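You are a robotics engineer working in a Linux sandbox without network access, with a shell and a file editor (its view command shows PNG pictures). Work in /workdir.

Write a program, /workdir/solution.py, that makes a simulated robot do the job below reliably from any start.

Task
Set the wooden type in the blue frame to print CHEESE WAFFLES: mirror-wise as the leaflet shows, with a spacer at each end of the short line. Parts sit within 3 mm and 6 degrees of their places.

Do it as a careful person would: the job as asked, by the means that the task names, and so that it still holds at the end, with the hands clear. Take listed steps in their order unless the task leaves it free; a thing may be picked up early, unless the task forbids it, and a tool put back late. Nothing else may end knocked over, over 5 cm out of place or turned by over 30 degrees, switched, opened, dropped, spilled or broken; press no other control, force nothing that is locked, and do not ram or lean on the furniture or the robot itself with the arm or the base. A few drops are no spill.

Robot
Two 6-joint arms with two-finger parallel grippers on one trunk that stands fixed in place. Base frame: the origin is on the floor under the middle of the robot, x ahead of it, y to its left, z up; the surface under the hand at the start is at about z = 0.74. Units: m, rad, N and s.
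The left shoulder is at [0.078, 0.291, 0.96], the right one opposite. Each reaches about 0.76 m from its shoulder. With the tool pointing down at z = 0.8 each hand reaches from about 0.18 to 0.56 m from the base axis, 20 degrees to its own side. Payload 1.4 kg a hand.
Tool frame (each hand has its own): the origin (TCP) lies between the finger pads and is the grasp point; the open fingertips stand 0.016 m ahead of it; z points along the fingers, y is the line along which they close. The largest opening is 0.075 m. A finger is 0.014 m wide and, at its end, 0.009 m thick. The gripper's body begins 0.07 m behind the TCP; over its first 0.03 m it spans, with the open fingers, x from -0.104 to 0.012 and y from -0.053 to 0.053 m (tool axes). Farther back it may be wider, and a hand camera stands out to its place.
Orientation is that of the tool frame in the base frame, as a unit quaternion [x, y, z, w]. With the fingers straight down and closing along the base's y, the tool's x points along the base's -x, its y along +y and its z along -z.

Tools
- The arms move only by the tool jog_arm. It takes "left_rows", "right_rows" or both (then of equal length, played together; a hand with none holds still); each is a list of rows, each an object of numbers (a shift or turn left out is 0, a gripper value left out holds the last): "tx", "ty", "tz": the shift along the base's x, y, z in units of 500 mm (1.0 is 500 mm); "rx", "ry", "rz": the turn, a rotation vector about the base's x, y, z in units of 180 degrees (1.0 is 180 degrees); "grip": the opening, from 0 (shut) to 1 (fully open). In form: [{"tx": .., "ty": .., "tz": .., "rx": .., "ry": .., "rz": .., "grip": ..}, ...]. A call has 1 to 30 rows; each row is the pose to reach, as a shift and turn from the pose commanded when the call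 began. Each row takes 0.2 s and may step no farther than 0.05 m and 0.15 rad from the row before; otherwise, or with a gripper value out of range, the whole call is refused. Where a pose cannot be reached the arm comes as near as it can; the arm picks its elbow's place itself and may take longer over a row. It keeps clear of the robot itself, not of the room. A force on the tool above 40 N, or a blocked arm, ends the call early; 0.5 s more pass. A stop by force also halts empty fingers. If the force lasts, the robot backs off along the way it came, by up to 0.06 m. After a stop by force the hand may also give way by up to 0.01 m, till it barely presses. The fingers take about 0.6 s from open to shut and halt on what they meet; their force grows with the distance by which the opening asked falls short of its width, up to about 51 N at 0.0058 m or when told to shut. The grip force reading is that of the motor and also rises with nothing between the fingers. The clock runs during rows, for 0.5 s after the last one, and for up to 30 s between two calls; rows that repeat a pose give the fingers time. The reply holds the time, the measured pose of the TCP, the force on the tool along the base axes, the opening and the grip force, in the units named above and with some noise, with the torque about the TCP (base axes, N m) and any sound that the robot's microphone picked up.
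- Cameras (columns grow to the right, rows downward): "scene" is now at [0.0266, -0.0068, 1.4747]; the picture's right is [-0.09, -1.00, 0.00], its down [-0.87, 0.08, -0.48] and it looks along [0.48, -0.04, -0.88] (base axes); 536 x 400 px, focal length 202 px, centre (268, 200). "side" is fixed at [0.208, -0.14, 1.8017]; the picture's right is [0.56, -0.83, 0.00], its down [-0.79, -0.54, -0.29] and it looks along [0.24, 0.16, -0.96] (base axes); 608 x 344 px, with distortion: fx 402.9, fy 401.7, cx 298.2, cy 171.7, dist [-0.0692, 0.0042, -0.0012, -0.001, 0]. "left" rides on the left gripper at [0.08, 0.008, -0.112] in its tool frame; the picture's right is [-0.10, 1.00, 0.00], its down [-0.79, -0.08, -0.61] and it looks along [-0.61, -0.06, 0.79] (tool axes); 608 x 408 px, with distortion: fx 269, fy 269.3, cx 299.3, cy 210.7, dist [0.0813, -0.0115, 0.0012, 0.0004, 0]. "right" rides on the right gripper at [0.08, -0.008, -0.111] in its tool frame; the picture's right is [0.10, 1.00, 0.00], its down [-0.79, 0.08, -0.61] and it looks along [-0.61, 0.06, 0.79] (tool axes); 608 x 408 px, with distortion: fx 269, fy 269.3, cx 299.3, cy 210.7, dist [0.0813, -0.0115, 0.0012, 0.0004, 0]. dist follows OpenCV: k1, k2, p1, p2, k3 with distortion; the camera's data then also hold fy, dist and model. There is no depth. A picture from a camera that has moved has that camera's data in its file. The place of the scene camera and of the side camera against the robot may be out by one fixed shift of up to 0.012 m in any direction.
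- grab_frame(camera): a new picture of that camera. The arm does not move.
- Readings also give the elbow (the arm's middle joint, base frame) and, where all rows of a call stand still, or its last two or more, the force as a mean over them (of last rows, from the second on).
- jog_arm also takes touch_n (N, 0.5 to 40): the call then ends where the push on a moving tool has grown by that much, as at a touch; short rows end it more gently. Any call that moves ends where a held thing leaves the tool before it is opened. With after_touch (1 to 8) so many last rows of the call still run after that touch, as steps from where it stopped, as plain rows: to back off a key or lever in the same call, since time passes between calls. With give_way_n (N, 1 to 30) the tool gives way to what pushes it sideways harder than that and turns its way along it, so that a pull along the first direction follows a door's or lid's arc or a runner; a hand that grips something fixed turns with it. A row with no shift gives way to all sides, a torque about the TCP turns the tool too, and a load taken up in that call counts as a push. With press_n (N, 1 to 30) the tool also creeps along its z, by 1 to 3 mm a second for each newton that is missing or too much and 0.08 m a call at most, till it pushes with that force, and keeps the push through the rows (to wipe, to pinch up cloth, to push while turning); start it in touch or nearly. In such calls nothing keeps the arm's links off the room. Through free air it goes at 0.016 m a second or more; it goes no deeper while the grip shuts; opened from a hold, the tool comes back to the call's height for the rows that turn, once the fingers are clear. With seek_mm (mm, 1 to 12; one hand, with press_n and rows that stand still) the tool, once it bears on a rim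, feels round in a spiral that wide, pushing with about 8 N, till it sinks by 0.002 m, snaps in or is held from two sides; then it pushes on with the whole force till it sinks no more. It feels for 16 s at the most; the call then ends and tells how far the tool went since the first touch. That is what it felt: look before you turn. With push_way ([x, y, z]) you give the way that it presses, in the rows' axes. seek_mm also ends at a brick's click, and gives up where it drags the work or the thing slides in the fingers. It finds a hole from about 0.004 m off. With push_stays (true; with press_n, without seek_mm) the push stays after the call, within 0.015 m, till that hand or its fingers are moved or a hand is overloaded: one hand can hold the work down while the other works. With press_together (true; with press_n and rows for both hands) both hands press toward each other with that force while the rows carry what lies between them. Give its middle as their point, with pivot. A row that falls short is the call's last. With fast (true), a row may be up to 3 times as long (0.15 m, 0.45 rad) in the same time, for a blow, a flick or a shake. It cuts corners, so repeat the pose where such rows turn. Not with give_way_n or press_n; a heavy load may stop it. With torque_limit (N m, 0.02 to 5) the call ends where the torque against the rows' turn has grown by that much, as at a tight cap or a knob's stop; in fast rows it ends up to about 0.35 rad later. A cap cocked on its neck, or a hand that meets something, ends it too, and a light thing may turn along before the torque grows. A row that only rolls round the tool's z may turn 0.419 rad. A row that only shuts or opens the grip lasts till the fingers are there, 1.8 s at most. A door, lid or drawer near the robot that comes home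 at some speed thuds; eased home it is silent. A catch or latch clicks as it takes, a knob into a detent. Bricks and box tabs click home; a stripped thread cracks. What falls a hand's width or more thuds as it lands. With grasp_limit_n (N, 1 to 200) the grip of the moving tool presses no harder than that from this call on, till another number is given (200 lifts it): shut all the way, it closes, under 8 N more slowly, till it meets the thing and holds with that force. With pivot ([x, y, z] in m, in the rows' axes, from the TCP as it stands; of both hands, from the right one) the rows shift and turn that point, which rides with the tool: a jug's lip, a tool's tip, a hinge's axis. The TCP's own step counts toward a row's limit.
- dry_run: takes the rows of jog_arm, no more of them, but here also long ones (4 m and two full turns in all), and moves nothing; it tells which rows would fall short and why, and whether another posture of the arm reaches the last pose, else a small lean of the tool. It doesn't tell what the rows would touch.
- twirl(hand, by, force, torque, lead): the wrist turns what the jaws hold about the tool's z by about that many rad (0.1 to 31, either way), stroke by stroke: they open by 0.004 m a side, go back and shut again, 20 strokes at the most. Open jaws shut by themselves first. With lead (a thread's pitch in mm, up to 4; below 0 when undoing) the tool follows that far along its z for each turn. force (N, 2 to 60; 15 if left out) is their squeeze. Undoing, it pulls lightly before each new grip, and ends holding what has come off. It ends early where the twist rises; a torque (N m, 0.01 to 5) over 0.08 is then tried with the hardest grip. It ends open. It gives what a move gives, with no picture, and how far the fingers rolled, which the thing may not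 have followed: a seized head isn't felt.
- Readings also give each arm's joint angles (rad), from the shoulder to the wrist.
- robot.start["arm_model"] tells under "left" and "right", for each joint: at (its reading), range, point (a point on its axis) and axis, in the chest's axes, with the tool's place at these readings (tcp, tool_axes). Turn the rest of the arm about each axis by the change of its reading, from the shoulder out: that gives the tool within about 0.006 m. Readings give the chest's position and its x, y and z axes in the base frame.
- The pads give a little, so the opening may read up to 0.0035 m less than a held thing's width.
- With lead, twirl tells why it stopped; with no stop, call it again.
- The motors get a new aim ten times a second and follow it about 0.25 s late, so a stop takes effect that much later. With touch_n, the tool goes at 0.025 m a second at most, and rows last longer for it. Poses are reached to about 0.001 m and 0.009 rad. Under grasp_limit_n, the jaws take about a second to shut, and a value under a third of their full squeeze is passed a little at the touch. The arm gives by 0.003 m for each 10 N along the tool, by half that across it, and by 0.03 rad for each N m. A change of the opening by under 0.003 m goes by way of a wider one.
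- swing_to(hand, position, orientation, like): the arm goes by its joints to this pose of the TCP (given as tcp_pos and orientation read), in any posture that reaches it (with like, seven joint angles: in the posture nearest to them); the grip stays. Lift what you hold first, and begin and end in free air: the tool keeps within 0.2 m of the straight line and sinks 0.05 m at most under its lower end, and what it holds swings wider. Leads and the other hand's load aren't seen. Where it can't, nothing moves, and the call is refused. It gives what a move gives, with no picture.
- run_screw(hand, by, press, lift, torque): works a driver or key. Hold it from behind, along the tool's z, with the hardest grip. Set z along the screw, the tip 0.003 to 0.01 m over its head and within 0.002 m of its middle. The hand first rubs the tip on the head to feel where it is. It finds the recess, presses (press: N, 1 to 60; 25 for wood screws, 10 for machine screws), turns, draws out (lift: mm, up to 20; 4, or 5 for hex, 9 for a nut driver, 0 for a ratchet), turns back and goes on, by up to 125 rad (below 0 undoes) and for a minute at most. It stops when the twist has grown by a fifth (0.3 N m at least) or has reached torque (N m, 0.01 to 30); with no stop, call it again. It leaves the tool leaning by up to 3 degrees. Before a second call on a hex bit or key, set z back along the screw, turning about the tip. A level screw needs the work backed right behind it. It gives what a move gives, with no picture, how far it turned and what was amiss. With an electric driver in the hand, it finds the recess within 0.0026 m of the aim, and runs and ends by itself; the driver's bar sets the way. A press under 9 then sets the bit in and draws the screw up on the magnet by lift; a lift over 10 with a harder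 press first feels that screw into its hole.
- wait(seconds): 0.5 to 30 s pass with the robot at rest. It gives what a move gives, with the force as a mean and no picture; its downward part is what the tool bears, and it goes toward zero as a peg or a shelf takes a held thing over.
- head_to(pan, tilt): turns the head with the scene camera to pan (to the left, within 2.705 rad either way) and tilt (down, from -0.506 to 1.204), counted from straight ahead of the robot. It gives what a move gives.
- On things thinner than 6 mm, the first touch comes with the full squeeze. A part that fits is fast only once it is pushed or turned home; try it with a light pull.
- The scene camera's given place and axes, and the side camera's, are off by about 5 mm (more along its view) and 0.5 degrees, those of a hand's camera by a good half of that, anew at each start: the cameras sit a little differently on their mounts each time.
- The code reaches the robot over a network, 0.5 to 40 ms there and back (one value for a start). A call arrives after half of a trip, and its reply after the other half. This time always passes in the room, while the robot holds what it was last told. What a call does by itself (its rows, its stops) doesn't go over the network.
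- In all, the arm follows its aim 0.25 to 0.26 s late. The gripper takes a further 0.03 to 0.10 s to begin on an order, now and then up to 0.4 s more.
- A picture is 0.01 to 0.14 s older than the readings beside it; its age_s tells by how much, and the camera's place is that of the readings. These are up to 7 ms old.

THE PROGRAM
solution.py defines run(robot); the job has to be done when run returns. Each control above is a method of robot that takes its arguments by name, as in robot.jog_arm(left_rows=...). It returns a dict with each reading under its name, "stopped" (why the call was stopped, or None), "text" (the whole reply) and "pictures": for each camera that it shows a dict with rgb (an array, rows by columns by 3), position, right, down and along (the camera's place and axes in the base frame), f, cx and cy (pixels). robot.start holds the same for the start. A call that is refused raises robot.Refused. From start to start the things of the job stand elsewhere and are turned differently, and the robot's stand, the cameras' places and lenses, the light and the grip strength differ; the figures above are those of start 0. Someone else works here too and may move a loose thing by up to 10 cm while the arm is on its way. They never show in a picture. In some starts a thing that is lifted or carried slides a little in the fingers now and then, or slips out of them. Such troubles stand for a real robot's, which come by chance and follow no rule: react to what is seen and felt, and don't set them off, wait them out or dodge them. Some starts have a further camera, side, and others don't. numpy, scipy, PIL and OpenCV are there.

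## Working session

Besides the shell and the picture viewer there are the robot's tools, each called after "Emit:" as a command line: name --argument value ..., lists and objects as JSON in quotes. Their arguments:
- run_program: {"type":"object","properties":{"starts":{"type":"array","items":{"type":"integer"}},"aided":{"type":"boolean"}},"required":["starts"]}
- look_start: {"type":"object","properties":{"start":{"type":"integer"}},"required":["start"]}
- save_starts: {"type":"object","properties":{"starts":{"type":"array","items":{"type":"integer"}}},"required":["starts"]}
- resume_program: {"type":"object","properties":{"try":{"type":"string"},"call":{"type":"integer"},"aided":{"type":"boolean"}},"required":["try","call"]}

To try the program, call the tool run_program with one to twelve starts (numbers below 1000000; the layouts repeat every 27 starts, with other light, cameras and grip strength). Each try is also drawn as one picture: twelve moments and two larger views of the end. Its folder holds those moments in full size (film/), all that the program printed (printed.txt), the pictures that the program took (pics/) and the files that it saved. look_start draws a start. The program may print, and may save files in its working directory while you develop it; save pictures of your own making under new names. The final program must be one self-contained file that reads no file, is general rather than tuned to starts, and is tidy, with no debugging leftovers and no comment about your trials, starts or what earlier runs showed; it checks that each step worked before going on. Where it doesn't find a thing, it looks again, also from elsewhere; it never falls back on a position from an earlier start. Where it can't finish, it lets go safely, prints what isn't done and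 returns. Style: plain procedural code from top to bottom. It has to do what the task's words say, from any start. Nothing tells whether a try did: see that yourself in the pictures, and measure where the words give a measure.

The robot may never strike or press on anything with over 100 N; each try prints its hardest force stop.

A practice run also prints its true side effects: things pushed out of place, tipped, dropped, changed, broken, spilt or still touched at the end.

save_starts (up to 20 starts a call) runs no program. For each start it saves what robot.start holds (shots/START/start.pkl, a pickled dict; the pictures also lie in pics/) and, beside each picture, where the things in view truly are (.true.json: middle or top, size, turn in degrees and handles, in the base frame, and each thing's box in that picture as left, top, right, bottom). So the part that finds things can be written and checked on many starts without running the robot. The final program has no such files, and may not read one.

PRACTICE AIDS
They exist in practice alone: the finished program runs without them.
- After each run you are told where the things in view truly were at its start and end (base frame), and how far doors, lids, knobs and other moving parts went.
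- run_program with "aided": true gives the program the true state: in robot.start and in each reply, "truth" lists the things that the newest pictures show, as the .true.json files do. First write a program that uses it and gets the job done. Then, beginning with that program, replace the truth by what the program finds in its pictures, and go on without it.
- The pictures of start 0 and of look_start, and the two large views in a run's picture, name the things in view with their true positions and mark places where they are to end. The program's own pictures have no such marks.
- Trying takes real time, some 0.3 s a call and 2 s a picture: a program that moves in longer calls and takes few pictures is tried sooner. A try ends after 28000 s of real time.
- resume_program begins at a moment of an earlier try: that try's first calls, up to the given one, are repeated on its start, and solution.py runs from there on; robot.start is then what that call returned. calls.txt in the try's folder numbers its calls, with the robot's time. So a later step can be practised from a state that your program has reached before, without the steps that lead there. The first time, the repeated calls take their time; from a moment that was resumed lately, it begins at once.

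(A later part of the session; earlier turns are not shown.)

```bash
cd /workdir && cat src/60_parts.py; wc runs/020_start259/notes.txt
```

```text
# ---------------------------------------------------------------- the type

def arc(x, y, wide, tall, first, last, pieces):
    return [(x + wide * np.cos(a), y + tall * np.sin(a)) for a in np.radians(np.linspace(first, last, pieces + 1))]


# The middle lines of the letters' strokes (mm), as they print. O, P and U are spare type.
GLYPHS = {
    "A": [[(-7.1, -9.2), (-0.8, 9.2)], [(0.8, 9.2), (7.1, -9.2)], [(-4, -4.6), (4, -4.6)]],
    "C": [arc(0.7, 0, 6.7, 9.4, 45, 315, 12)],
    "E": [[(5.5, 9.4), (-5.5, 9.4), (-5.5, -9.4), (5.5, -9.4)], [(-5.5, 0), (3.1, 0)]],
    "F": [[(5.5, 9.4), (-5.5, 9.4), (-5.5, -9.4)], [(-5.5, 0), (3.1, 0)]],
    "H": [[(-5.8, 9.4), (-5.8, -9.4)], [(5.8, 9.4), (5.8, -9.4)], [(-5.8, 0), (5.8, 0)]],
    "L": [[(-5.5, 9.4), (-5.5, -9.4), (5.5, -9.4)]],
    "O": [arc(0, 0, 6.7, 9.4, 0, 360, 16)],
    "P": [[(-5.5, -9.4), (-5.5, 9.4)] + arc(0.6, 4.2, 5.2, 5.2, 90, -90, 7) + [(-5.5, -1)]],
    "S": [arc(0, 4.8, 5.3, 4.6, 35, 255, 7) + arc(0, -4.8, 5.3, 4.6, 75, -145, 7)],
    "U": [[(-6, 9.4)] + arc(0, -3, 6, 6.4, 180, 360, 7) + [(6, 9.4)]],
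    "W": [[(-7.8, 9.2), (-4.3, -9.2)], [(-3.9, -9.2), (0, 7), (3.9, -9.2)], [(4.3, -9.2), (7.8, 9.2)]],
}
EITHER_WAY = "HS_"
FACES = [(1, 3, 7, 5), (0, 2, 6, 4), (2, 3, 7, 6), (0, 1, 5, 4), (4, 5, 7, 6), (0, 1, 3, 2)]
NORMALS = np.array([(1, 0, 0), (-1, 0, 0), (0, 1, 0), (0, -1, 0), (0, 0, 1), (0, 0, -1)])
FINE = 4


def make_shape(size, lines):
    """A part's corners, and its mirrored letter as a set of prisms."""
    corners = np.array([(x, y, z) for z in (0, 1) for y in (-0.5, 0.5) for x in (-0.5, 0.5)]) * size
    prisms, stretch = [], 1.17
    for line in lines:
        points = np.array(line) * (-1e-3, 1e-3 / stretch)
            along = (b - a) / np.linalg.norm(b - a) * 0.00165
            across, cap = along[::-1] * (-1, 1), along * (1 if np.linalg.norm(b - a) > 0.005 else 0.3)
            quad = np.array([a - cap + across, b + cap + across, b + cap - across, a - cap - across]) * (1, stretch)
            prisms.append([(x, y, z) for z in (size[2], size[2] + RELIEF) for x, y in quad])
    return dict(size=size, height=size[2] + RELIEF * len(lines[:1]), corners=corners,
                letter=np.array(prisms).reshape(-1, 8, 3))


SHAPES = {"_": make_shape(SPACER, []), **{kind: make_shape(BLOCK, lines) for kind, lines in GLYPHS.items()}}


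def blot(polygons, yaw):
    """Polygons, turned by yaw, drawn on a 37 x 37 grid of millimetres."""
    image = np.zeros((37 * FINE, 37 * FINE), np.float32)
    for polygon in polygons:
        at = (apply(turn(2, yaw), polygon)[:, :2] * 1000 + 18.5) * FINE - 0.5
        cv2.fillConvexPoly(image, np.round(at * 16).astype(np.int32), 1, shift=4)
    return cv2.resize(image, (37, 37), interpolation=cv2.INTER_AREA)


YAWS = np.radians(np.arange(0, 360, 6))


def box_masks(x, y, wide, tall):
    """A rectangle (mm) at every yaw, as weights that take the mean over it."""
    corners = (rectangle((wide / 2, tall / 2), y, 1)[:4] + (x, 0, 0)) / 1000
    masks = np.array([blot([corners], yaw).ravel() for yaw in YAWS])
    return masks / masks.sum(1, keepdims=True)


FACE = box_masks(0, 0, 19.5, 25)
INK = np.array([[blur(blot(SHAPES[kind]["letter"][:, 4:], yaw), 0.7).ravel() for yaw in YAWS] for kind in GLYPHS])
INK_MEAN = (INK * FACE).sum(-1, keepdims=True)
INK_FILTERS = (INK_MEAN - INK) * FACE / np.sqrt(((INK - INK_MEAN)**2 * FACE).sum(-1, keepdims=True))
SPACER_FACE = plane(np.linspace(-0.003, 0.003, 3), np.linspace(-0.011, 0.011, 8), SPACER[2]).reshape(-1, 3)
SPACER_TOP = box_masks(0, 0, 7.5, 24)[:30]
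SPACER_STEPS = np.array(
    [box_masks(3.3 * s, 0, 2, 22) - box_masks(7.7 * s, 0, 2, 22) for s in (1, -1)]
    + [box_masks(0, 11.6 * s, 7, 2) - box_masks(0, 16.4 * s, 7, 2) for s in (1, -1)]
    + [box_masks(7.7 * s, 0, 2, 22) - box_masks(12 * s, 0, 2, 22) for s in (1, -1)])[:, :30]


def woody(rgb):
    return (warmth(rgb) > 0.04) & (rgb[..., 1] > 0.68 * rgb[..., 0]) & (rgb[..., 0] > 55)


def patches_at(image, likely):
    """The 37 x 37 patches around every other likely pixel, in batches."""
    chequer = np.indices(likely.shape).sum(0) % 2 == 0
    rows, columns = np.nonzero((likely & chequer)[18:-18, 18:-18])
    windows = np.lib.stride_tricks.sliding_window_view(np.ascontiguousarray(image), (37, 37))
    for first in range(0, len(rows), 2000):
        r, c = rows[first:first + 2000], columns[first:first + 2000]
        yield r + 18, c + 18, windows[r, c].reshape(len(r), -1)


def letter_hits(view, usable, least=0.81):
    """Dark letters on wood, in a view from above with a pixel to the millimetre."""
    hits, likely = [], usable & (cv2.blur(np.float32(woody(view)), (19, 19)) > 0.2)
    for rows, columns, patches in patches_at(view[..., 0], likely):
        deviation = np.sqrt(np.maximum(patches**2 @ FACE.T - (patches @ FACE.T)**2, 0) + 60)
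        scores = (patches @ INK_FILTERS.reshape(-1, 37 * 37).T).reshape(len(rows), -1, len(YAWS)) / deviation[:, None]
        for i in np.flatnonzero(scores.max((1, 2)) > least):
            kind, yaw = np.unravel_index(scores[i].argmax(), scores[i].shape)
            colours = view[rows[i] - 18:rows[i] + 19, columns[i] - 18:columns[i] + 19].reshape(-1, 3)
            ink = np.average(colours, 0, FACE[yaw] * (INK[kind, yaw] > 0.7))
            wood = np.average(colours, 0, FACE[yaw] * (INK[kind, yaw] < 0.1))
            # A tray's corner looks much like an L, but its wood is less yellow.
            yellow = warmth(wood[[1, 1, 2]]) > np.interp(scores[i].max(), (0.86, 0.9), (0.075, 0.02))
            if woody(wood) and yellow and ink[0] < 0.75 * wood[0]:
                hits.append((scores[i].max(), list(GLYPHS)[kind], columns[i], rows[i], YAWS[yaw]))
    return hits


def spacer_hits(view, usable):
    """A spacer's top is an even, grey or white rectangle, brighter than what borders it on all four sides."""
    bright, hits = np.log(view[..., 0] + 0.3 * view[..., 2] + 20), []
    ridge = cv2.morphologyEx(blur(bright, 1.5), cv2.MORPH_TOPHAT, np.ones((19, 19), np.uint8))
    plain = (np.abs(warmth(blur(view, 2))) < 0.11) & (view[..., 0] > 95)
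    for rows, columns, patches in patches_at(bright, usable & plain & (cv2.erode(ridge, np.ones((5, 5))) > 0.04)):
        steps = (patches @ SPACER_STEPS.reshape(-1, 37 * 37).T).reshape(len(rows), 6, -1)
        steps = np.minimum(steps[:, :4].min(1), 1.5 * (steps[:, :2] - steps[:, 4:]).min(1))
        uneven = np.sqrt(np.maximum(patches**2 @ SPACER_TOP.T - (patches @ SPACER_TOP.T)**2, 0))
        scores = steps / (np.abs(steps) + uneven + 0.015)
        hits += [(scores[i].max(), "_", columns[i], rows[i], YAWS[scores[i].argmax()])
                 for i in np.flatnonzero(scores.max(1) > 0.62)]
    return hits


def read_parts(job, pic, centre, half):
    """The loose, upright parts that a picture shows around a centre."""
    xs, ys = (np.arange(c - h, c + h, 0.001) for c, h in zip(centre, half))
    points = plane(xs, ys, RIM + 0.002)
    where, eye = project(pic, points), pic["pose"][:3, 3]
    view = sample(pic["rgb"], where)
    usable = (cv2.blur(sample(pic["free"], where), (25, 25)) > 0.96) & on_table(job, points)
    usable &= np.hypot(*np.meshgrid(xs - eye[0], ys - eye[1])) < max(1.25 * (eye[2] - RIM), 0.17)
    usable &= outside(job["frame"], FRAME_HALF, points) > 0.003
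    against_table = on_table(job, eye + (points - eye) * (eye[2] - TABLE) / (eye[2] - RIM))
    hits, parts = sorted(spacer_hits(view, usable & against_table)) + sorted(letter_hits(view, usable)), []
    for score, kind, column, row, yaw in hits[::-1]:
        top = points[row, column]
        if all(np.linalg.norm(top - part["top"]) > 0.021 for part in parts):
            doubt = np.interp(score, (0.66, 0.7, 0.85), (15, 0.6, 0))
            parts.append(dict(kind=kind, score=score, doubt=doubt, top=top, yaw=yaw))
    for part in parts:
        floor = floor_under(job, part["top"])
        ray = part.pop("top") - eye
        top = eye + ray * (floor + SHAPES[part["kind"]]["height"] - eye[2]) / ray[2]
        part["pose"] = level(top[0], top[1], floor, part.pop("yaw"))
    return parts


def floor_under(job, point):
    return TRAY if any(outside(*tray, point) < -0.002 for tray in job["trays"]) else TABLE


def draw(pic, shape, pose, box):
    """Numbers the part's faces, its letter's flanks and its letter's top, FINE times finer than the picture."""
    left, top, width, height = box
    labels = np.zeros((height * FINE, width * FINE), np.uint8)
    corners, prisms = (np.round(((pixels(pic, apply(pose, shape[key])) - (left, top) + 0.5) * FINE - 0.5) * 16)
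                       .astype(np.int32) for key in ("corners", "letter"))
    eye = inv(pose)[:3, 3]
    for index, face in enumerate(FACES):
        if (eye - shape["corners"][face[0]]) @ NORMALS[index] > 0:
            cv2.fillConvexPoly(labels, corners[list(face)], index + 1, shift=4)
    if eye[2] > shape["size"][2]:
        for prism in prisms:
            cv2.fillConvexPoly(labels, cv2.convexHull(prism), 7, shift=4)
        for prism in prisms:
            cv2.fillConvexPoly(labels, prism[4:], 8, shift=4)
    return labels


def shrink(image, sigma):
    return blur(cv2.resize(image, None, fx=1 / FINE, fy=1 / FINE, interpolation=cv2.INTER_AREA), sigma)


def compare(pic, shape, pose, soft):
    """Colours a drawing of the part from the picture, and tells what the drawing leaves unexplained."""
    at, pad = pixels(pic, apply(pose, shape["corners"])), int(8 + 3 * soft)
    low = np.maximum(np.floor(at.min(0)).astype(int) - pad, 0)
    high = np.minimum(np.ceil(at.max(0)).astype(int) + pad, pic["free"].shape[::-1])
    if (high - low).min() < 2 * pad or (high - low).max() > 260:
        return None
    box, cut = (*low, *(high - low)), np.s_[low[1]:high[1], low[0]:high[0]]
    image, sigma = blur(pic["rgb"][cut], max(soft, 0.1)), np.hypot(soft, 0.6)
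    labels = draw(pic, shape, pose, box)
    shown = 1 + np.flatnonzero(np.bincount(labels.ravel())[1:] > 20)
    if not len(shown):
        return None
    cover = np.stack([shrink(np.float32(labels == label), sigma) for label in shown], -1)
    inside = cover.sum(-1)
    if (inside * pic["free"][cut]).sum() < 0.4 * inside.sum():
        return None
    around = np.float32(blur(inside, 1 + soft / 2) < 0.03) + np.float32(1e-6)
    ground = blur(image * around[..., None], 2.5 + soft) / blur(around, 2.5 + soft)[..., None]
    weight = ((blur(inside, 1) > 0.03) * pic["free"][cut]).ravel()
    flat = cover.reshape(inside.size, -1)
    slopes = [(flat * (ramp[:, None] - ramp @ flat / flat.sum(0)))[:, shown < 7]
              for ramp in np.indices(inside.shape).reshape(2, -1) / 30]
    basis, target = np.hstack([flat] + slopes), (image - ground * (1 - inside)[..., None]).reshape(-1, 3)
    damping = np.diag(np.r_[np.full(len(shown), 0.01), np.full(basis.shape[1] - len(shown), 0.5)])
    colours = np.linalg.solve((basis.T * weight) @ basis + damping, (basis.T * weight) @ target)
    palette = np.zeros((256, 1, 4), np.float32)
    palette[shown, 0] = np.c_[colours[:len(shown)], np.ones(len(shown))]

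    def paint(other):
        painted = shrink(cv2.LUT(cv2.merge([draw(pic, shape, other, box)] * 4), palette), sigma)
        return (painted[..., :3] + ground * (1 - painted[..., 3:])).reshape(-1, 3)

    return dict(miss=target - basis @ colours, weight=weight, paint=paint, palette=palette[:9, 0, :3],
                bare=(image - ground).reshape(-1, 3))


def fit_part(pic, kind, guess, spread, softs=(2, 1.2, 0.6, 0, 0)):
    """Moves a part from a guessed pose till its drawing matches the picture. The spread says how far
    it may be off, along and about its own axes."""
    shape, x, spread = SHAPES[kind], np.zeros(6), np.array(spread)
    top = shift(0, 0, shape["size"][2])
    start = inv(pic["pose"]) @ guess @ top
    nudges = np.diag(np.repeat((0.002, 0.1), 3) * start[2, 3])
    for soft in softs:
        match = compare(pic, shape, start @ twist(x) @ inv(top), soft)
        if match is None:
            return None
        slopes = np.stack([(match["paint"](start @ twist(x + nudge) @ inv(top))
                            - match["paint"](start @ twist(x - nudge) @ inv(top))) / (2 * nudge.sum())
                           for nudge in nudges], -1)
        error, weight = (match["miss"]**2).sum(1), match["weight"]
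        noise = 6 * max(np.median(error[weight > 0]), 12)
        weighted = (slopes * (weight / (noise + error) / (1 + soft**2))[:, None, None]).reshape(-1, 6)
        information = weighted.T @ slopes.reshape(-1, 6) + np.diag(spread**-2.0)
        x = x + np.linalg.solve(information, weighted.T @ match["miss"].ravel() - x / spread**2)
    explained = 1 - error @ weight / ((match["bare"]**2).sum(1) @ weight + 1)
    return dict(pose=pic["pose"] @ start @ twist(x) @ inv(top), explained=explained, palette=match["palette"])


def metal_share(pic, points):
    """The share of each set of points, along the last axis but one, that shows as bare metal."""
    colours = sample(pic["rgb"], project(pic, points))
    return ((np.abs(warmth(colours) - 0.03) < 0.13) & (colours[..., 1] > 45)).mean(-1)


def match_spacer(pic, expected):
    """The pose near an expected one at which a spacer's metal top and visible edges show best, and how well."""
    corners, eye = SHAPES["_"]["corners"], (inv(expected) @ pic["pose"])[:3, 3]
    towards = [(eye - corners[face[0]]) @ normal / np.linalg.norm(eye) for face, normal in zip(FACES, NORMALS)]
    pairs = sorted({tuple(sorted(pair)) for face, share in zip(FACES, towards) if share > 0.25
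                    for pair in zip(face, face[1:] + face[:1])})
    points = np.array([np.linspace(corners[a], corners[b], 10)[1:-1] for a, b in pairs])
    on_top = np.array([a >= 4 for a, _ in pairs])
    bright = blur(np.log(pic["rgb"].mean(2) + 20), 0.7)
    slopes = np.dstack(np.gradient(bright)[::-1]) * pic["free"][..., None]
    span, best = np.arange(-0.012, 0.0121, 0.0005), (0, expected)
    shifts = plane(span, span, 0).reshape(-1, 1, 3)
    for yaw in np.arange(-0.32, 0.321, 0.04):
        at = project(pic, apply(expected, shifts[:, None] + apply(turn(2, yaw), points)))
        along = at[len(at) // 2, :, -1] - at[len(at) // 2, :, 0]
        length = np.linalg.norm(along, axis=1)
        across, weights = along[:, ::-1] * (1, -1) / length[:, None], length**0.5 * (0.5 + 0.5 * on_top)
        steps = np.abs((sample(slopes, at.reshape(len(at), -1, 2)).reshape(at.shape).mean(2) * across).sum(-1))
        scores = np.exp(np.log(steps / (steps + 0.02) + 0.05) @ weights / weights.sum())
        scores *= metal_share(pic, apply(expected, shifts + apply(turn(2, yaw), SPACER_FACE)))**2
        if scores.max() > best[0]:
            best = scores.max(), expected @ level(*shifts[scores.argmax(), 0], yaw)
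    return best


def pinpoint(pic, kind, expected):
    """Measures a part that should stand within a centimetre of a pose; None if it does not show there."""
    if kind == "_":
        score, pose = match_spacer(pic, shift(0, 0, -0.002) @ expected)
        note("  pinpoint", round(score, 2), (step(pose, expected)[[0, 1, 2, 5]] * 1e3).round())
        return pose if score > 0.62 else None
    span, hits = np.arange(-32, 33) / 1000, []
    for z in (-0.006, 0, 0.005):
        view = sample(pic["rgb"], project(pic, apply(expected, plane(span, span, SHAPES[kind]["height"] + z))))
        hits += [hit + (z,) for hit in letter_hits(view, np.ones(view.shape[:2], bool), 0.72)]
    if not hits or max(hits)[1] != kind:
        return None
    _, _, column, row, yaw, z = max(hits)
    yaw = max(yaw + np.array(ways_round(kind)), key=np.cos)
    guess = expected @ level(span[column], span[row], z, yaw)
    fit = fit_part(pic, kind, guess, (0.004, 0.004, 0.003, 0.005, 0.005, 0.1))
    note("  pinpoint", fit and round(fit["explained"], 2), fit and (step(fit["pose"], expected)[[0, 1, 2, 5]] * 1e3).round())
    if fit is None or fit["explained"] < 0.6:
        return None
    bevel = 0.007 * (pic["pose"] - fit["pose"])[:3, 3]
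    return level(*fit["pose"][:3, 3] + bevel, heading(fit["pose"]))


def hide(pic, kind, pose):
    """A copy of the picture with a part masked out."""
    cover = np.zeros(pic["free"].shape, np.uint8)
    corners = project(pic, apply(pose, SHAPES[kind]["corners"] * (1, 1, 1.07)))
    cv2.fillConvexPoly(cover, cv2.convexHull(corners.astype(np.int32)), 1)
    return dict(pic, free=pic["free"] * (1 - cv2.dilate(cover, np.ones((5, 5), np.uint8))))
  393  3973 21259 runs/020_start259/notes.txt
```

```bash
cd /workdir && cat exp/evs.sh; grep -n -v "settle\|edge" runs/020_start259/notes.txt | sed -n 1,200p | cut -c1-170
```

```text
#!/bin/bash
for r in /workdir/runs/$1_*; do echo "$(basename $r): $(grep -E 'BADGRIP|NOT IN|TROUBLE|DROPPED|TAKE OUT|tamped|not seen|blocked|STOPPED|REFUSED|SHORT|frame None' $r/notes.txt | sed -E 's/^\[([0-9]+) [0-9]+s\] +/\1:/; s/\[.*//; s/\(row.*//' | tr '\n' ';' | cut -c1-420)"; done
1:[4 4s] leaflet 0.9252
2:[4 4s] left 0.475
3:[37 53s] worst [1.1 2.4 0.6 1.8 1.4 2.  1.  1.2 0.6 1.  3.2 1.  1.3 1.2 0.9 1.1]
4:[37 53s] calibrated 16 [ 0.324  -0.0855  0.762 ] [array([39.6,  8.2,  6.7, 28.7, 53.2, 18.3]), array([ 12.7,   2.2,  -2.6,  -6.8,   0.1, -46.3])]
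5:[70 124s] map S0.94 E0.94 L0.93 P0.91 _0.72 S0.94 _0.63 F0.94 H0.88 _0.93 E0.93 C0.90 E0.92 F0.92 _0.87 W0.92 O0.96 E0.94 U0.93 A0.97
6:[70 124s] PLAN _ left False 1.5742 [0. 0.] 0.1 [0.4986 0.1468]
7:[72 138s]   pinpoint 0.84 [ 4. -1. -2. -0.]
8:[74 141s]   pinpoint 0.83 [ -1.   0.  -2. -80.]
11:[79 149s]   gripped 9.8 [ 0.1  0.4 -0.1  2.6  2.2  0.7]
12:[83 156s]   put [  5.3  -3.2  -1.3 -13.4 -17.9   1.4] [0.344  0.0945 0.745 ]
13:[86 161s] PLAN _ right True 0.4446 [17.  0.] 0.3 [0.3382 0.098 ]
14:[89 168s]   pinpoint 0.98 [ 3. -0. -2. -0.]
15:[91 171s]   pinpoint 0.97 [ 1. -0. -2. 40.]
18:[96 178s]   gripped 26.7 [ 0.4  1.7  0.1  5.7 -4.2  1.4]
19:[100 185s]   held 0.91 [-0.9  0.3 -2.3  7.6  3.2 14.6]
20:[100 185s]   frame [ 0.1  0.1  0.3 -3.3 -1.7 -1.6]
28:[111 207s]   in place _ 0.86 -0.5 -0.6
29:[111 207s] PLAN C right False 1.3215 [-11.   0.] 0.14 [ 0.2909 -0.2226]
30:[113 213s]   pinpoint 0.94 [  1.   4.  -4. -29.]
33:[118 220s]   gripped 27.0 [-0.4  0.2  0.2  1.6 -8.9  2.7]
34:[122 226s]   put [-1.8  0.   1.9  0.8 -0.   1.6] [ 0.344  -0.1906  0.74  ]
35:[125 230s] PLAN C right True 0.3606 [9. 0.] 0.244 [ 0.3457 -0.1907]
36:[127 235s]   pinpoint 0.96 [ 1. -3. -4. 11.]
39:[132 242s]   gripped 26.8 [-0.7  0.2 -0.6 -0.5  1.   3. ]
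40:[136 248s]   held 0.95 [ -2.5  -0.2  -4.  -12.2  13.    3.4]
41:[136 248s]   frame [-0.2 -0.6  0.1 -1.8 -0.4 -1.9]
49:[147 270s]   in place C 0.91 -0.2 0.4
50:[147 270s] PLAN H right True 0.0315 [0. 0.] 0.0315 [ 0.372  -0.2832]
51:[149 272s]   pinpoint 0.96 [ 3.  1. -4.  2.]
54:[154 280s]   gripped 27.1 [-0.8  0.2 -0.3 -0.1  2.5  2.1]
55:[158 285s]   held 0.94 [ -3.3  -0.3  -5.5  -3.  -46.7  -0.6]
56:[158 285s]   frame [-0.9 -0.  -1.  -4.4 -3.  -2.6]
64:[169 306s]   in place H 0.91 -0.2 0.0
65:[169 306s] PLAN E left True 0.037 [0. 0.] 0.0315 [0.3239 0.3087]
66:[172 313s]   pinpoint 0.94 [  0.  -3.  -6. -42.]
71:[179 322s]   gripped 26.6 [-0.5 -0.2  0.  -0.3  1.6 -1.6]
72:[183 329s]   held 0.72 [-1.1 -0.1  0.8 -2.6 31.7 -2. ]
73:[183 329s]   frame [ 1.4 -0.2  0.  -6.1 -0.3 11.9]
81:[194 350s]   in place E 0.89 -1.2 0.0
82:[194 350s] PLAN E left True 0.0315 [0. 0.] 0.0315 [0.309  0.1426]
83:[196 353s]   pinpoint 0.96 [-3. -2. -4. 46.]
86:[201 363s]   gripped 26.9 [ 0.1 -0.7  1.1 -3.2 -6.1 -0.3]
87:[205 368s]   held 0.88 [  1.8  -0.   -0.6   3.2 -40.7  -5.7]
88:[205 368s]   frame [ 0.6  0.4  0.2 -5.  -0.6 -3.1]
96:[216 391s]   in place E 0.89 -1.0 0.2
97:[216 391s] PLAN S right True 0.0315 [0. 0.] 0.0315 [ 0.3275 -0.3843]
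98:[219 398s]   pinpoint 0.96 [ 1. -1. -3. -5.]
101:[224 405s]   gripped 26.9 [ 1.1 -1.9  1.1 -6.6  0.7  1.7]
102:[228 411s]   held 0.85 [ -0.3   0.1  -1.9   3.6 -27.6  -8.5]
103:[228 411s]   frame [-1.4  0.3  0.  -4.8 -2.2 -4. ]
111:[239 433s]   in place S 0.92 -0.8 -0.6
112:[239 433s] PLAN E right False 0.9548 [0. 0.] 0.1 [ 0.4873 -0.1344]
113:[241 441s]   pinpoint 0.91 [  2.   3.  -4. -41.]
116:[246 448s]   gripped 21.2 [ 1.6 -0.3  0.1 -7.1 -4.4 -0.1]
117:[250 458s]   put [-1.1 -0.3  0.9  0.   5.1  0.7] [ 0.4643 -0.1302  0.74  ]
118:[253 462s] PLAN E right True 0.0315 [0. 0.] 0.0315 [ 0.4656 -0.1299]
119:[255 465s]   pinpoint 0.93 [ 0.  2. -4. 23.]
122:[260 472s]   gripped 26.7 [-1.3 -0.6 -0.8 -1.1  4.2  4.3]
123:[264 477s]   held 0.87 [ -0.8  -0.4   0.7 -15.8  22.6   2.4]
124:[264 477s]   frame [-0.4 -0.   0.2 -5.6  0.9  2.9]
132:[275 499s]   in place E 0.89 -0.8 0.0
133:[275 499s] PLAN _ right False 3.8394 [ 0. -9.] 0.56 [ 0.23   -0.3103]
134:[277 508s]   pinpoint 0.88 [ -1.  -1.  -2. -40.]
135:[279 511s]   pinpoint 0.89 [-1.  0. -2. 40.]
137:[281 516s]   blocked [  3.4   0.1  -7.4  -3.9 -20.1   5.5]
144:[289 525s]   blocked [  2.4  -0.6  -7.   -5.7 -17.9  -0.2]
146:[292 529s]   blocked [ -0.7   0.1  -7.    3.1 -12.3  -2.9]
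153:[300 538s]   blocked [  4.4   0.3  -6.5  -5.3 -10.3  -0.1]
154:[301 539s]   gripped 36.3 [ -0.7   1.3 -19.2  -2.3   4.3  -0.1]
155:[301 539s] BADGRIP
156:[306 545s] PLAN _ right False 4.6506 [17. -9.] 0.9644 [ 0.2292 -0.3111]
157:[308 552s]   pinpoint 0.97 [-3.  0. -2. 40.]
158:[310 554s]   pinpoint 0.95 [ 1. -0. -2. -0.]
165:[317 564s]   blocked [  2.   -1.   -6.2 -12.  -12.1   6.3]
172:[328 576s]   gripped 27.4 [  3.3  -1.6  -2.5  -8.7 -16.8  -1.3]
173:[330 582s] DROPPED
174:[331 585s] SHORT row 10 (row 10: the arm would meet the robot's body; short by 0.003 m and 0.07 rad)
175:[339 597s] map P0.95 E0.86
176:[339 597s] PLAN _ left False 4.2778 [-39.  -7.] 1.2056 [ 0.2146 -0.1033]
177:[341 608s] SHORT row 13 (row 13: the arm would meet the robot's body; short by 0.009 m and 0.017 rad)
178:[345 611s] PLAN _ left False 5.1278 [-39.  -7.] 1.2056 [ 0.2146 -0.1033]
179:[346 615s] SHORT row 1 (row 1: the arm would meet the robot's body; short by 0.004 m and 0.0 rad)
180:[350 619s] PLAN _ left False 5.9778 [-39.  -7.] 1.2056 [ 0.2146 -0.1033]
181:[351 622s] SHORT row 1 (row 1: the arm would meet the robot's body; short by 0.003 m and 0.0 rad)
182:[355 626s] PLAN _ left False 6.8278 [-39.  -7.] 1.2056 [ 0.2146 -0.1033]
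183:[356 630s] SHORT row 2 (row 2: the arm would meet the robot's body; short by 0.016 m and 0.035 rad)
184:[360 634s] PLAN _ left False 7.1904 [-39.   7.] 1.2056 [ 0.2146 -0.1033]
185:[361 638s] SHORT row 4 (row 4: the arm would meet the robot's body; short by 0.007 m and 0.035 rad)
186:[365 642s] TROUBLE
187:[368 649s]   in place _ 0.9 -0.8 -0.8
188:[368 649s]   in place C 0.93 0.0 0.0
189:[368 649s]   in place H 0.91 -0.2 -0.4
190:[368 649s]   in place E 0.94 -0.4 -0.2
191:[368 649s]   in place E 0.94 -0.2 0.0
192:[368 649s]   in place S 0.94 0.0 -0.4
193:[368 649s]   in place E 0.94 -0.2 -0.2
194:[368 649s] PROOF [-0.6  0.2 -0.2  0.   0.2 -0.2  0. ]
195:[368 649s] PLAN _ left False 8.044 [-39.  -7.] 1.2056 [ 0.2146 -0.1033]
196:[370 659s] SHORT row 14 (row 14: the arm would meet the robot's body; short by 0.01 m and 0.017 rad)
197:[374 663s] PLAN _ right False 8.3414 [  0. -18.] 1.22 [ 0.2146 -0.1033]
198:[376 673s] SHORT row 15 (row 15: the arm would meet the robot's body; short by 0.003 m and 0.017 rad)
199:[380 677s] PLAN _ left False 8.6302 [-39. -14.] 3.1443 [ 0.2146 -0.1033]
200:[382 687s] SHORT row 14 (row 14: the arm would meet the robot's body; short by 0.007 m and 0.017 rad)
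201:[386 691s] PLAN _ left False 9.0831 [-39.   7.] 1.2056 [ 0.2146 -0.1033]
202:[387 696s] SHORT row 4 (row 4: the arm would meet the robot's body; short by 0.008 m and 0.122 rad)
203:[391 699s] PLAN _ right False 9.334 [-32.  16.] 1.612 [ 0.2146 -0.1033]
204:[394 709s]   pinpoint 0.48 [  0.   3.  -2. -40.]
205:[394 709s] not seen _ [ 0.2146 -0.1033  0.74  ]
206:[405 730s] map 
207:[405 730s] PLAN _ right False 1.3133 [0. 0.] 0.1 [ 0.4399 -0.3018]
208:[408 740s]   pinpoint 0.22 [   5.   15.   -2. -320.]
209:[408 740s] not seen _ [ 0.4399 -0.3018  0.745 ]
210:[414 751s] map S0.92 P0.89
211:[451 827s] map F0.91 L0.92 S0.92 P0.92 E0.94 F0.93 W0.93 A0.94 O0.93 U0.91
212:[451 827s] TROUBLE
213:[454 835s]   in place _ 0.9 0.1 0.0
214:[454 835s]   in place C 0.93 0.0 0.2
215:[454 835s]   in place H 0.9 -0.2 -0.4
216:[454 835s]   in place E 0.93 -0.2 0.0
217:[454 835s]   in place E 0.94 -0.4 0.2
218:[454 835s]   in place S 0.95 0.0 -0.4
219:[454 835s]   in place E 0.95 -0.4 0.0
220:[454 835s] PROOF [ 0.   0.2 -0.4  0.   0.2 -0.4  0. ]
221:[491 912s] map F0.92 S0.95 E0.90 P0.94 L0.93 O0.95 W0.96 A0.93 U0.93 F0.91
222:[491 912s] TROUBLE
223:[494 920s]   in place _ 0.9 -0.3 -0.1
224:[494 920s]   in place C 0.92 0.4 0.2
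225:[494 920s]   in place H 0.91 0.2 -0.2
226:[494 920s]   in place E 0.93 0.0 0.0
227:[494 920s]   in place E 0.92 0.0 0.2
228:[494 920s]   in place S 0.94 0.2 -0.2
229:[494 920s]   in place E 0.88 0.0 0.2
230:[494 920s] PROOF [-0.1  0.2 -0.2  0.   0.2 -0.2  0.2]
231:[531 994s] map A0.94 _0.65 P0.94 S0.93 E0.90 L0.93 F0.91 W0.94 F0.94 U0.92 O0.92
232:[531 994s] PLAN _ right False 8.5048 [-45.  13.] 2.4337 [ 0.2038 -0.0913]
233:[533 1005s] STOPPED jog_arm stopped in row 10 (right hand): the arm was blocked (arm near the robot's body); the commanded pose is now the measured one
234:[533 1005s] SHORT row 10 (row 10: the arm would meet the robot's body; short by 0.009 m and 0.035 rad)
235:[537 1008s] PLAN _ right False 9.3548 [-45.  13.] 2.4337 [ 0.2038 -0.0913]
236:[538 1013s] SHORT row 3 (row 3: the arm would meet the robot's body; short by 0.022 m and 0.105 rad)
237:[542 1017s] PLAN _ right False 9.7518 [ 17. -17.] 1.7534 [ 0.2038 -0.0913]
238:[544 1025s]   pinpoint 0.44 [  -1.    6.   -2. -320.]
239:[544 1025s] not seen _ [ 0.2038 -0.0913  0.74  ]
240:[555 1049s] map 
241:[592 1126s] map A0.96 O0.91 W0.94 F0.93 U0.94 F0.93 S0.90 _0.70 E0.93 L0.94 P0.89
242:[592 1126s] PLAN _ left False 7.2673 [ 17. -17.] 2.3625 [ 0.2049 -0.0818]
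243:[594 1137s] SHORT row 15 (row 15: the arm would meet the robot's body; short by 0.023 m and 0.035 rad)
244:[598 1141s] PLAN _ left False 8.1173 [ 17. -17.] 2.3625 [ 0.2049 -0.0818]
245:[600 1145s]   pinpoint 0.61 [  6.  15.  -2. 240.]
246:[600 1145s] not seen _ [ 0.2049 -0.0818  0.74  ]
247:[611 1166s] map 
248:[648 1242s] map F0.91 S0.94 P0.94 E0.92 L0.91 A0.96 U0.89 O0.96 F0.93 W0.94
249:[648 1242s] TROUBLE
250:[651 1249s]   in place _ 0.9 -0.5 -0.7
251:[651 1249s]   in place C 0.93 0.0 0.0
252:[651 1249s]   in place H 0.92 -0.2 -0.4
253:[651 1249s]   in place E 0.93 -0.4 -0.2
254:[651 1249s]   in place E 0.93 -0.4 0.0
255:[651 1249s]   in place S 0.95 0.0 -0.6
256:[651 1249s]   in place E 0.94 -0.4 0.0
257:[651 1249s] PROOF [-0.5  0.2 -0.2  0.   0.2 -0.4  0.2]
258:[690 1328s] map F0.93 E0.90 P0.94 S0.93 _0.69 L0.92 A0.96 F0.93 W0.93 O0.95 U0.93
259:[690 1328s] PLAN _ right True 0.3615 [0. 0.] 0.3615 [ 0.3425 -0.3257]
260:[693 1336s]   pinpoint 0.72 [  5.   2.  -2. 120.]
261:[695 1338s]   pinpoint 0.66 [  -2.    2.   -2. -200.]
268:[705 1352s]   gripped 19.1 [ 2.7  0.2  0.7  0.7 -7.   0. ]
269:[705 1352s] BADGRIP
270:[711 1359s] PLAN _ right True 0.8418 [-16.   0.] 0.4918 [ 0.3474 -0.3242]
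271:[713 1360s]   pinpoint 0.56 [   0.    0.   -2. -280.]
272:[713 1360s] not seen _ [ 0.3474 -0.3242  0.745 ]
273:[719 1372s] map P0.89 E0.95
274:[758 1454s] map L0.95 P0.96 S0.91 A0.95 E0.92 F0.90 _0.63 O0.97 F0.94 U0.91 W0.95
275:[758 1454s] PLAN _ left False 4.1124 [  0. -18.] 1.22 [0.2229 0.1147]
276:[760 1460s]   pinpoint 0.48 [10.  9. -2. 40.]
277:[760 1460s] not seen _ [0.2229 0.1147 0.74  ]
278:[766 1473s] map O0.95
279:[803 1549s] map S0.93 W0.94 A0.96 U0.93 O0.91 F0.94 _0.68 F0.94 _0.65 P0.92 E0.93 L0.91
280:[803 1549s] PLAN _ right True 1.5615 [0. 0.] 0.3615 [ 0.3419 -0.3285]
281:[805 1557s]   pinpoint 0.7 [ 5.  2. -2. 80.]
282:[807 1560s]   pinpoint 0.69 [  -0.    1.   -2. -120.]
285:[812 1568s]   gripped 19.1 [ 0.4 -0.4 -1.5 -1.2  3.3 -0.2]
286:[812 1568s] BADGRIP
287:[818 1575s] PLAN _ right True 2.0418 [-16.   0.] 0.4918 [ 0.3471 -0.3264]
288:[820 1580s]   pinpoint 0.51 [   3.    3.   -2. -320.]
289:[820 1580s] not seen _ [ 0.3471 -0.3264  0.745 ]
290:[826 1593s] map E0.89 P0.94
291:[826 1593s] PLAN _ left False 9.3559 [-45. -13.] 2.4337 [ 0.215  -0.1084]
292:[829 1605s]   pinpoint 0.22 [  9. -13.  -2.  80.]
293:[829 1605s] not seen _ [ 0.215  -0.1084  0.74  ]
294:[840 1626s] map 
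295:[879 1707s] map F0.95 L0.94 S0.93 P0.91 E0.95 A0.96 O0.95 F0.93 W0.93 U0.92
296:[879 1707s] TROUBLE
297:[882 1714s]   in place _ 0.9 -0.3 -0.7
298:[882 1714s]   in place C 0.93 0.2 0.0
299:[882 1714s]   in place H 0.91 0.0 -0.4
300:[882 1714s]   in place E 0.93 -0.2 0.0
301:[882 1714s]   in place E 0.95 -0.2 0.0
302:[882 1714s]   in place S 0.95 0.2 -0.4
303:[882 1714s]   in place E 0.94 -0.2 -0.2
304:[882 1714s] PROOF [-0.5  0.2 -0.2  0.2  0.2 -0.2  0. ]
305:[919 1789s] map S0.94 _0.64 E0.94 L0.93 F0.95 P0.93 _0.75 O0.96 W0.93 U0.91 F0.93 A0.96
```

```bash
cd /workdir && ls runs/020_start259 | head; sed -n 133,175p runs/020_start259/notes.txt | cut -c1-200; cat exp/z14.py exp/z18.py exp/v4.py exp/v3.py
```

```text
calls.txt
film
film.png
log.pkl
notes.txt
pics
printed.txt
solution.py
[275 499s] PLAN _ right False 3.8394 [ 0. -9.] 0.56 [ 0.23   -0.3103]
[277 508s]   pinpoint 0.88 [ -1.  -1.  -2. -40.]
[279 511s]   pinpoint 0.89 [-1.  0. -2. 40.]
[280 514s]    settle [  2.6   0.4  -1.1   6.7 -14.5  -4.9]
[281 516s]   blocked [  3.4   0.1  -7.4  -3.9 -20.1   5.5]
[283 518s]    settle [ 0.3 -0.9 -0.3 -0.8 -5.1 -4.5]
[284 519s]    settle [  2.3  -1.2  -7.   -5.4 -17.8  -1.2]
[285 520s]    settle [  2.3  -0.5  -7.   -5.4 -17.8   2.8]
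[286 522s]    settle [  2.4  -0.6  -7.   -5.7 -17.9  -0.2]
[287 523s]    settle [  2.4  -0.6  -7.   -5.8 -17.9  -0.2]
[288 524s]    settle [  2.4  -0.6  -7.   -5.7 -17.9  -0.2]
[289 525s]   blocked [  2.4  -0.6  -7.   -5.7 -17.9  -0.2]
[291 527s]    settle [  1.3   1.9  -0.1   3.8 -10.8   3.1]
[292 529s]   blocked [ -0.7   0.1  -7.    3.1 -12.3  -2.9]
[294 531s]    settle [-2.2  0.5 -1.3  0.8  4.5  5.5]
[295 532s]    settle [ 1.6 -1.1 -6.5 -1.9 -7.8 -0.5]
[296 534s]    settle [ 1.6 -0.1 -6.4 -4.9 -8.4  0.9]
[297 535s]    settle [ 1.6 -0.3 -6.4 -4.9 -8.4 -0.1]
[298 536s]    settle [ 1.6 -0.3 -6.4 -4.9 -8.4 -0.1]
[299 537s]    settle [  2.   -0.4  -6.1  -5.3 -10.3  -0.1]
[300 538s]   blocked [  4.4   0.3  -6.5  -5.3 -10.3  -0.1]
[301 539s]   gripped 36.3 [ -0.7   1.3 -19.2  -2.3   4.3  -0.1]
[301 539s] BADGRIP
[306 545s] PLAN _ right False 4.6506 [17. -9.] 0.9644 [ 0.2292 -0.3111]
[308 552s]   pinpoint 0.97 [-3.  0. -2. 40.]
[310 554s]   pinpoint 0.95 [ 1. -0. -2. -0.]
[311 557s]    settle [ 1.   0.3  1.1  4.7 -3.1 -2.7]
[312 558s]    settle [  1.4  -0.8  -6.8 -10.8  -9.    6.2]
[313 559s]    settle [  1.4  -0.8  -6.3 -10.8  -9.    6.2]
[314 560s]    settle [  1.7  -0.9  -6.  -11.5 -10.6   6.3]
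[315 562s]    settle [  1.7  -0.9  -6.  -11.5 -10.6   6.3]
[316 563s]    settle [  2.   -1.   -6.2 -12.  -12.1   6.3]
[317 564s]   blocked [  2.   -1.   -6.2 -12.  -12.1   6.3]
[319 566s]    settle [ 2.3  0.1  0.7  0.5 -8.3  1.3]
[320 568s]    settle [  4.1  -1.5  -2.4  -7.6 -15.    3. ]
[321 569s]    settle [  3.   -1.1  -2.1  -6.3 -17.9  -0.8]
[322 570s]    settle [  3.8  -1.5  -2.3  -6.1 -17.6  -0.8]
[323 571s]    settle [  3.9  -1.5  -2.2  -6.4 -18.3  -0.8]
[324 572s]    settle [  3.3  -1.3  -1.9  -5.4 -15.6  -0.8]
[328 576s]   gripped 27.4 [  3.3  -1.6  -2.5  -8.7 -16.8  -1.3]
[330 582s] DROPPED
[331 585s] SHORT row 10 (row 10: the arm would meet the robot's body; short by 0.003 m and 0.07 rad)
[339 597s] map P0.95 E0.86
from dv import *
D=load(sys.argv[1])
for a in sys.argv[2:]:
    c0,c1=map(int,a.split(':'))
    for c in range(c0,c1+1):
        n,k,r=D['log'][c-1]
        if n=='grab_frame':
            print(c,n,[(t['name'],np.round(t['centre'],4),t['yaw'],t['tilt']) for t in r.get('truth',[]) if 'spacer' in t['name']]); continue
        s='left' if 'left_rows' in k or k.get('hand')=='left' else 'right'
        print(c,n,s,len(k.get(s+'_rows',[])),k.get(s+'_rows',[{}])[-1].get('grip'),r['stopped'],r[s+'_finger_gap'],r[s+'_grasp_force'],r[s+'_tcp_pos'],r[s+'_force'])
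from dv import *
D=load(sys.argv[1]); M={m['call']:m for m in moves(D)}
for a in sys.argv[2:]:
    c0,c1=map(int,a.split(':'))
    for c in range(c0,c1+1):
        n,k,r=D['log'][c-1]
        if n!='jog_arm': print(c,n); continue
        s='left' if 'left_rows' in k else 'right'; sd=1 if s=='left' else -1; q=motor_angles(r,s,sd); m=M.get(c)
        print(c,s[0],len(k[s+'_rows']),'gap',r[s+'_finger_gap'],'tcp',r[s+'_tcp_pos'],'F',r[s+'_force'],'M',r[s+'_moment'],'q',q,'cmd-q',None if m is None else ((m['cmd'][-1]-q)*1e3).round())
from dv import *
# crops of a table spot in every look of a call range, with what the reader makes of them
D=load(sys.argv[1]); x,y,c0,c1=map(float,sys.argv[2:6]); T=[]
for k in D['looks']:
    if not c0<=k['call']<=c1: continue
    pic=getpic(D,k); off=k['job']['frame'][:2,3]-true_frame(D,k['job']['frame'])[:2,3]; P=np.array([x+off[0],y+off[1],.763]); u=project(pic,P)
    if not (10<u[0]<598 and 10<u[1]<398): continue
    half=50; im=cv2.resize(u8(cv2.getRectSubPix(pic['rgb'],(2*half,2*half),tuple(u))),None,fx=2.5,fy=2.5,interpolation=cv2.INTER_CUBIC)
    job=dict(k['job']); parts=read_parts(job,pic,P[:2],(.045,.045)); eye=pic['pose'][:3,3]
    xs,ys=(np.arange(c-.04,c+.04,.001) for c in P[:2]); view=sample(pic['rgb'],project(pic,plane(xs,ys,RIM+.002)))
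    h=sorted(letter_hits(view,np.ones(view.shape[:2],bool),.5))[-1:]
    c=view[30:50,30:50].reshape(-1,3); c=c[np.argsort(c[:,0])]
    print(k['call'],k['arm']['name'],[(p['kind'],round(float(p['score']),2)) for p in parts],[(a[1],round(float(a[0]),2)) for a in h],'dist',round(np.hypot(*(P-eye)[:2]),2),round(eye[2]-RIM,2),'free',sample(pic['free'],u[None,None]),'light',c[-80:].mean(0).round(),'dark',c[:40].mean(0).round(),on_table(job,P))
    cv2.putText(im,str(k['call']),(4,14),0,.5,(255,255,0)); T.append(im)
sheet(T[:15],5)
from dv import *
run=sys.argv[1]; D=load(run); T=[]
for c in map(int,sys.argv[2:]):
    k=[k for k in fits(D) if k['call']<=c][-1]
    pic=getpic(D,k); half=110; z=2; u=project(pic,apply(k['guess'],[0,0,0])); org=np.round(u).astype(int)-half
    im=cv2.resize(u8(cv2.getRectSubPix(pic['rgb'],(2*half,2*half),tuple(org+half-.5))),None,fx=z,fy=z,interpolation=cv2.INTER_CUBIC)
    outline(im,pic,k['kind'],k['guess'],(0,255,0),z,org)
    if k['fit']: outline(im,pic,k['kind'],k['fit']['pose'],(255,0,255),z,org)
    cv2.putText(im,f"{k['call']} {k['stage']}",(4,14),0,.5,(255,255,0)); T.append(im)
sheet(T,3)
```

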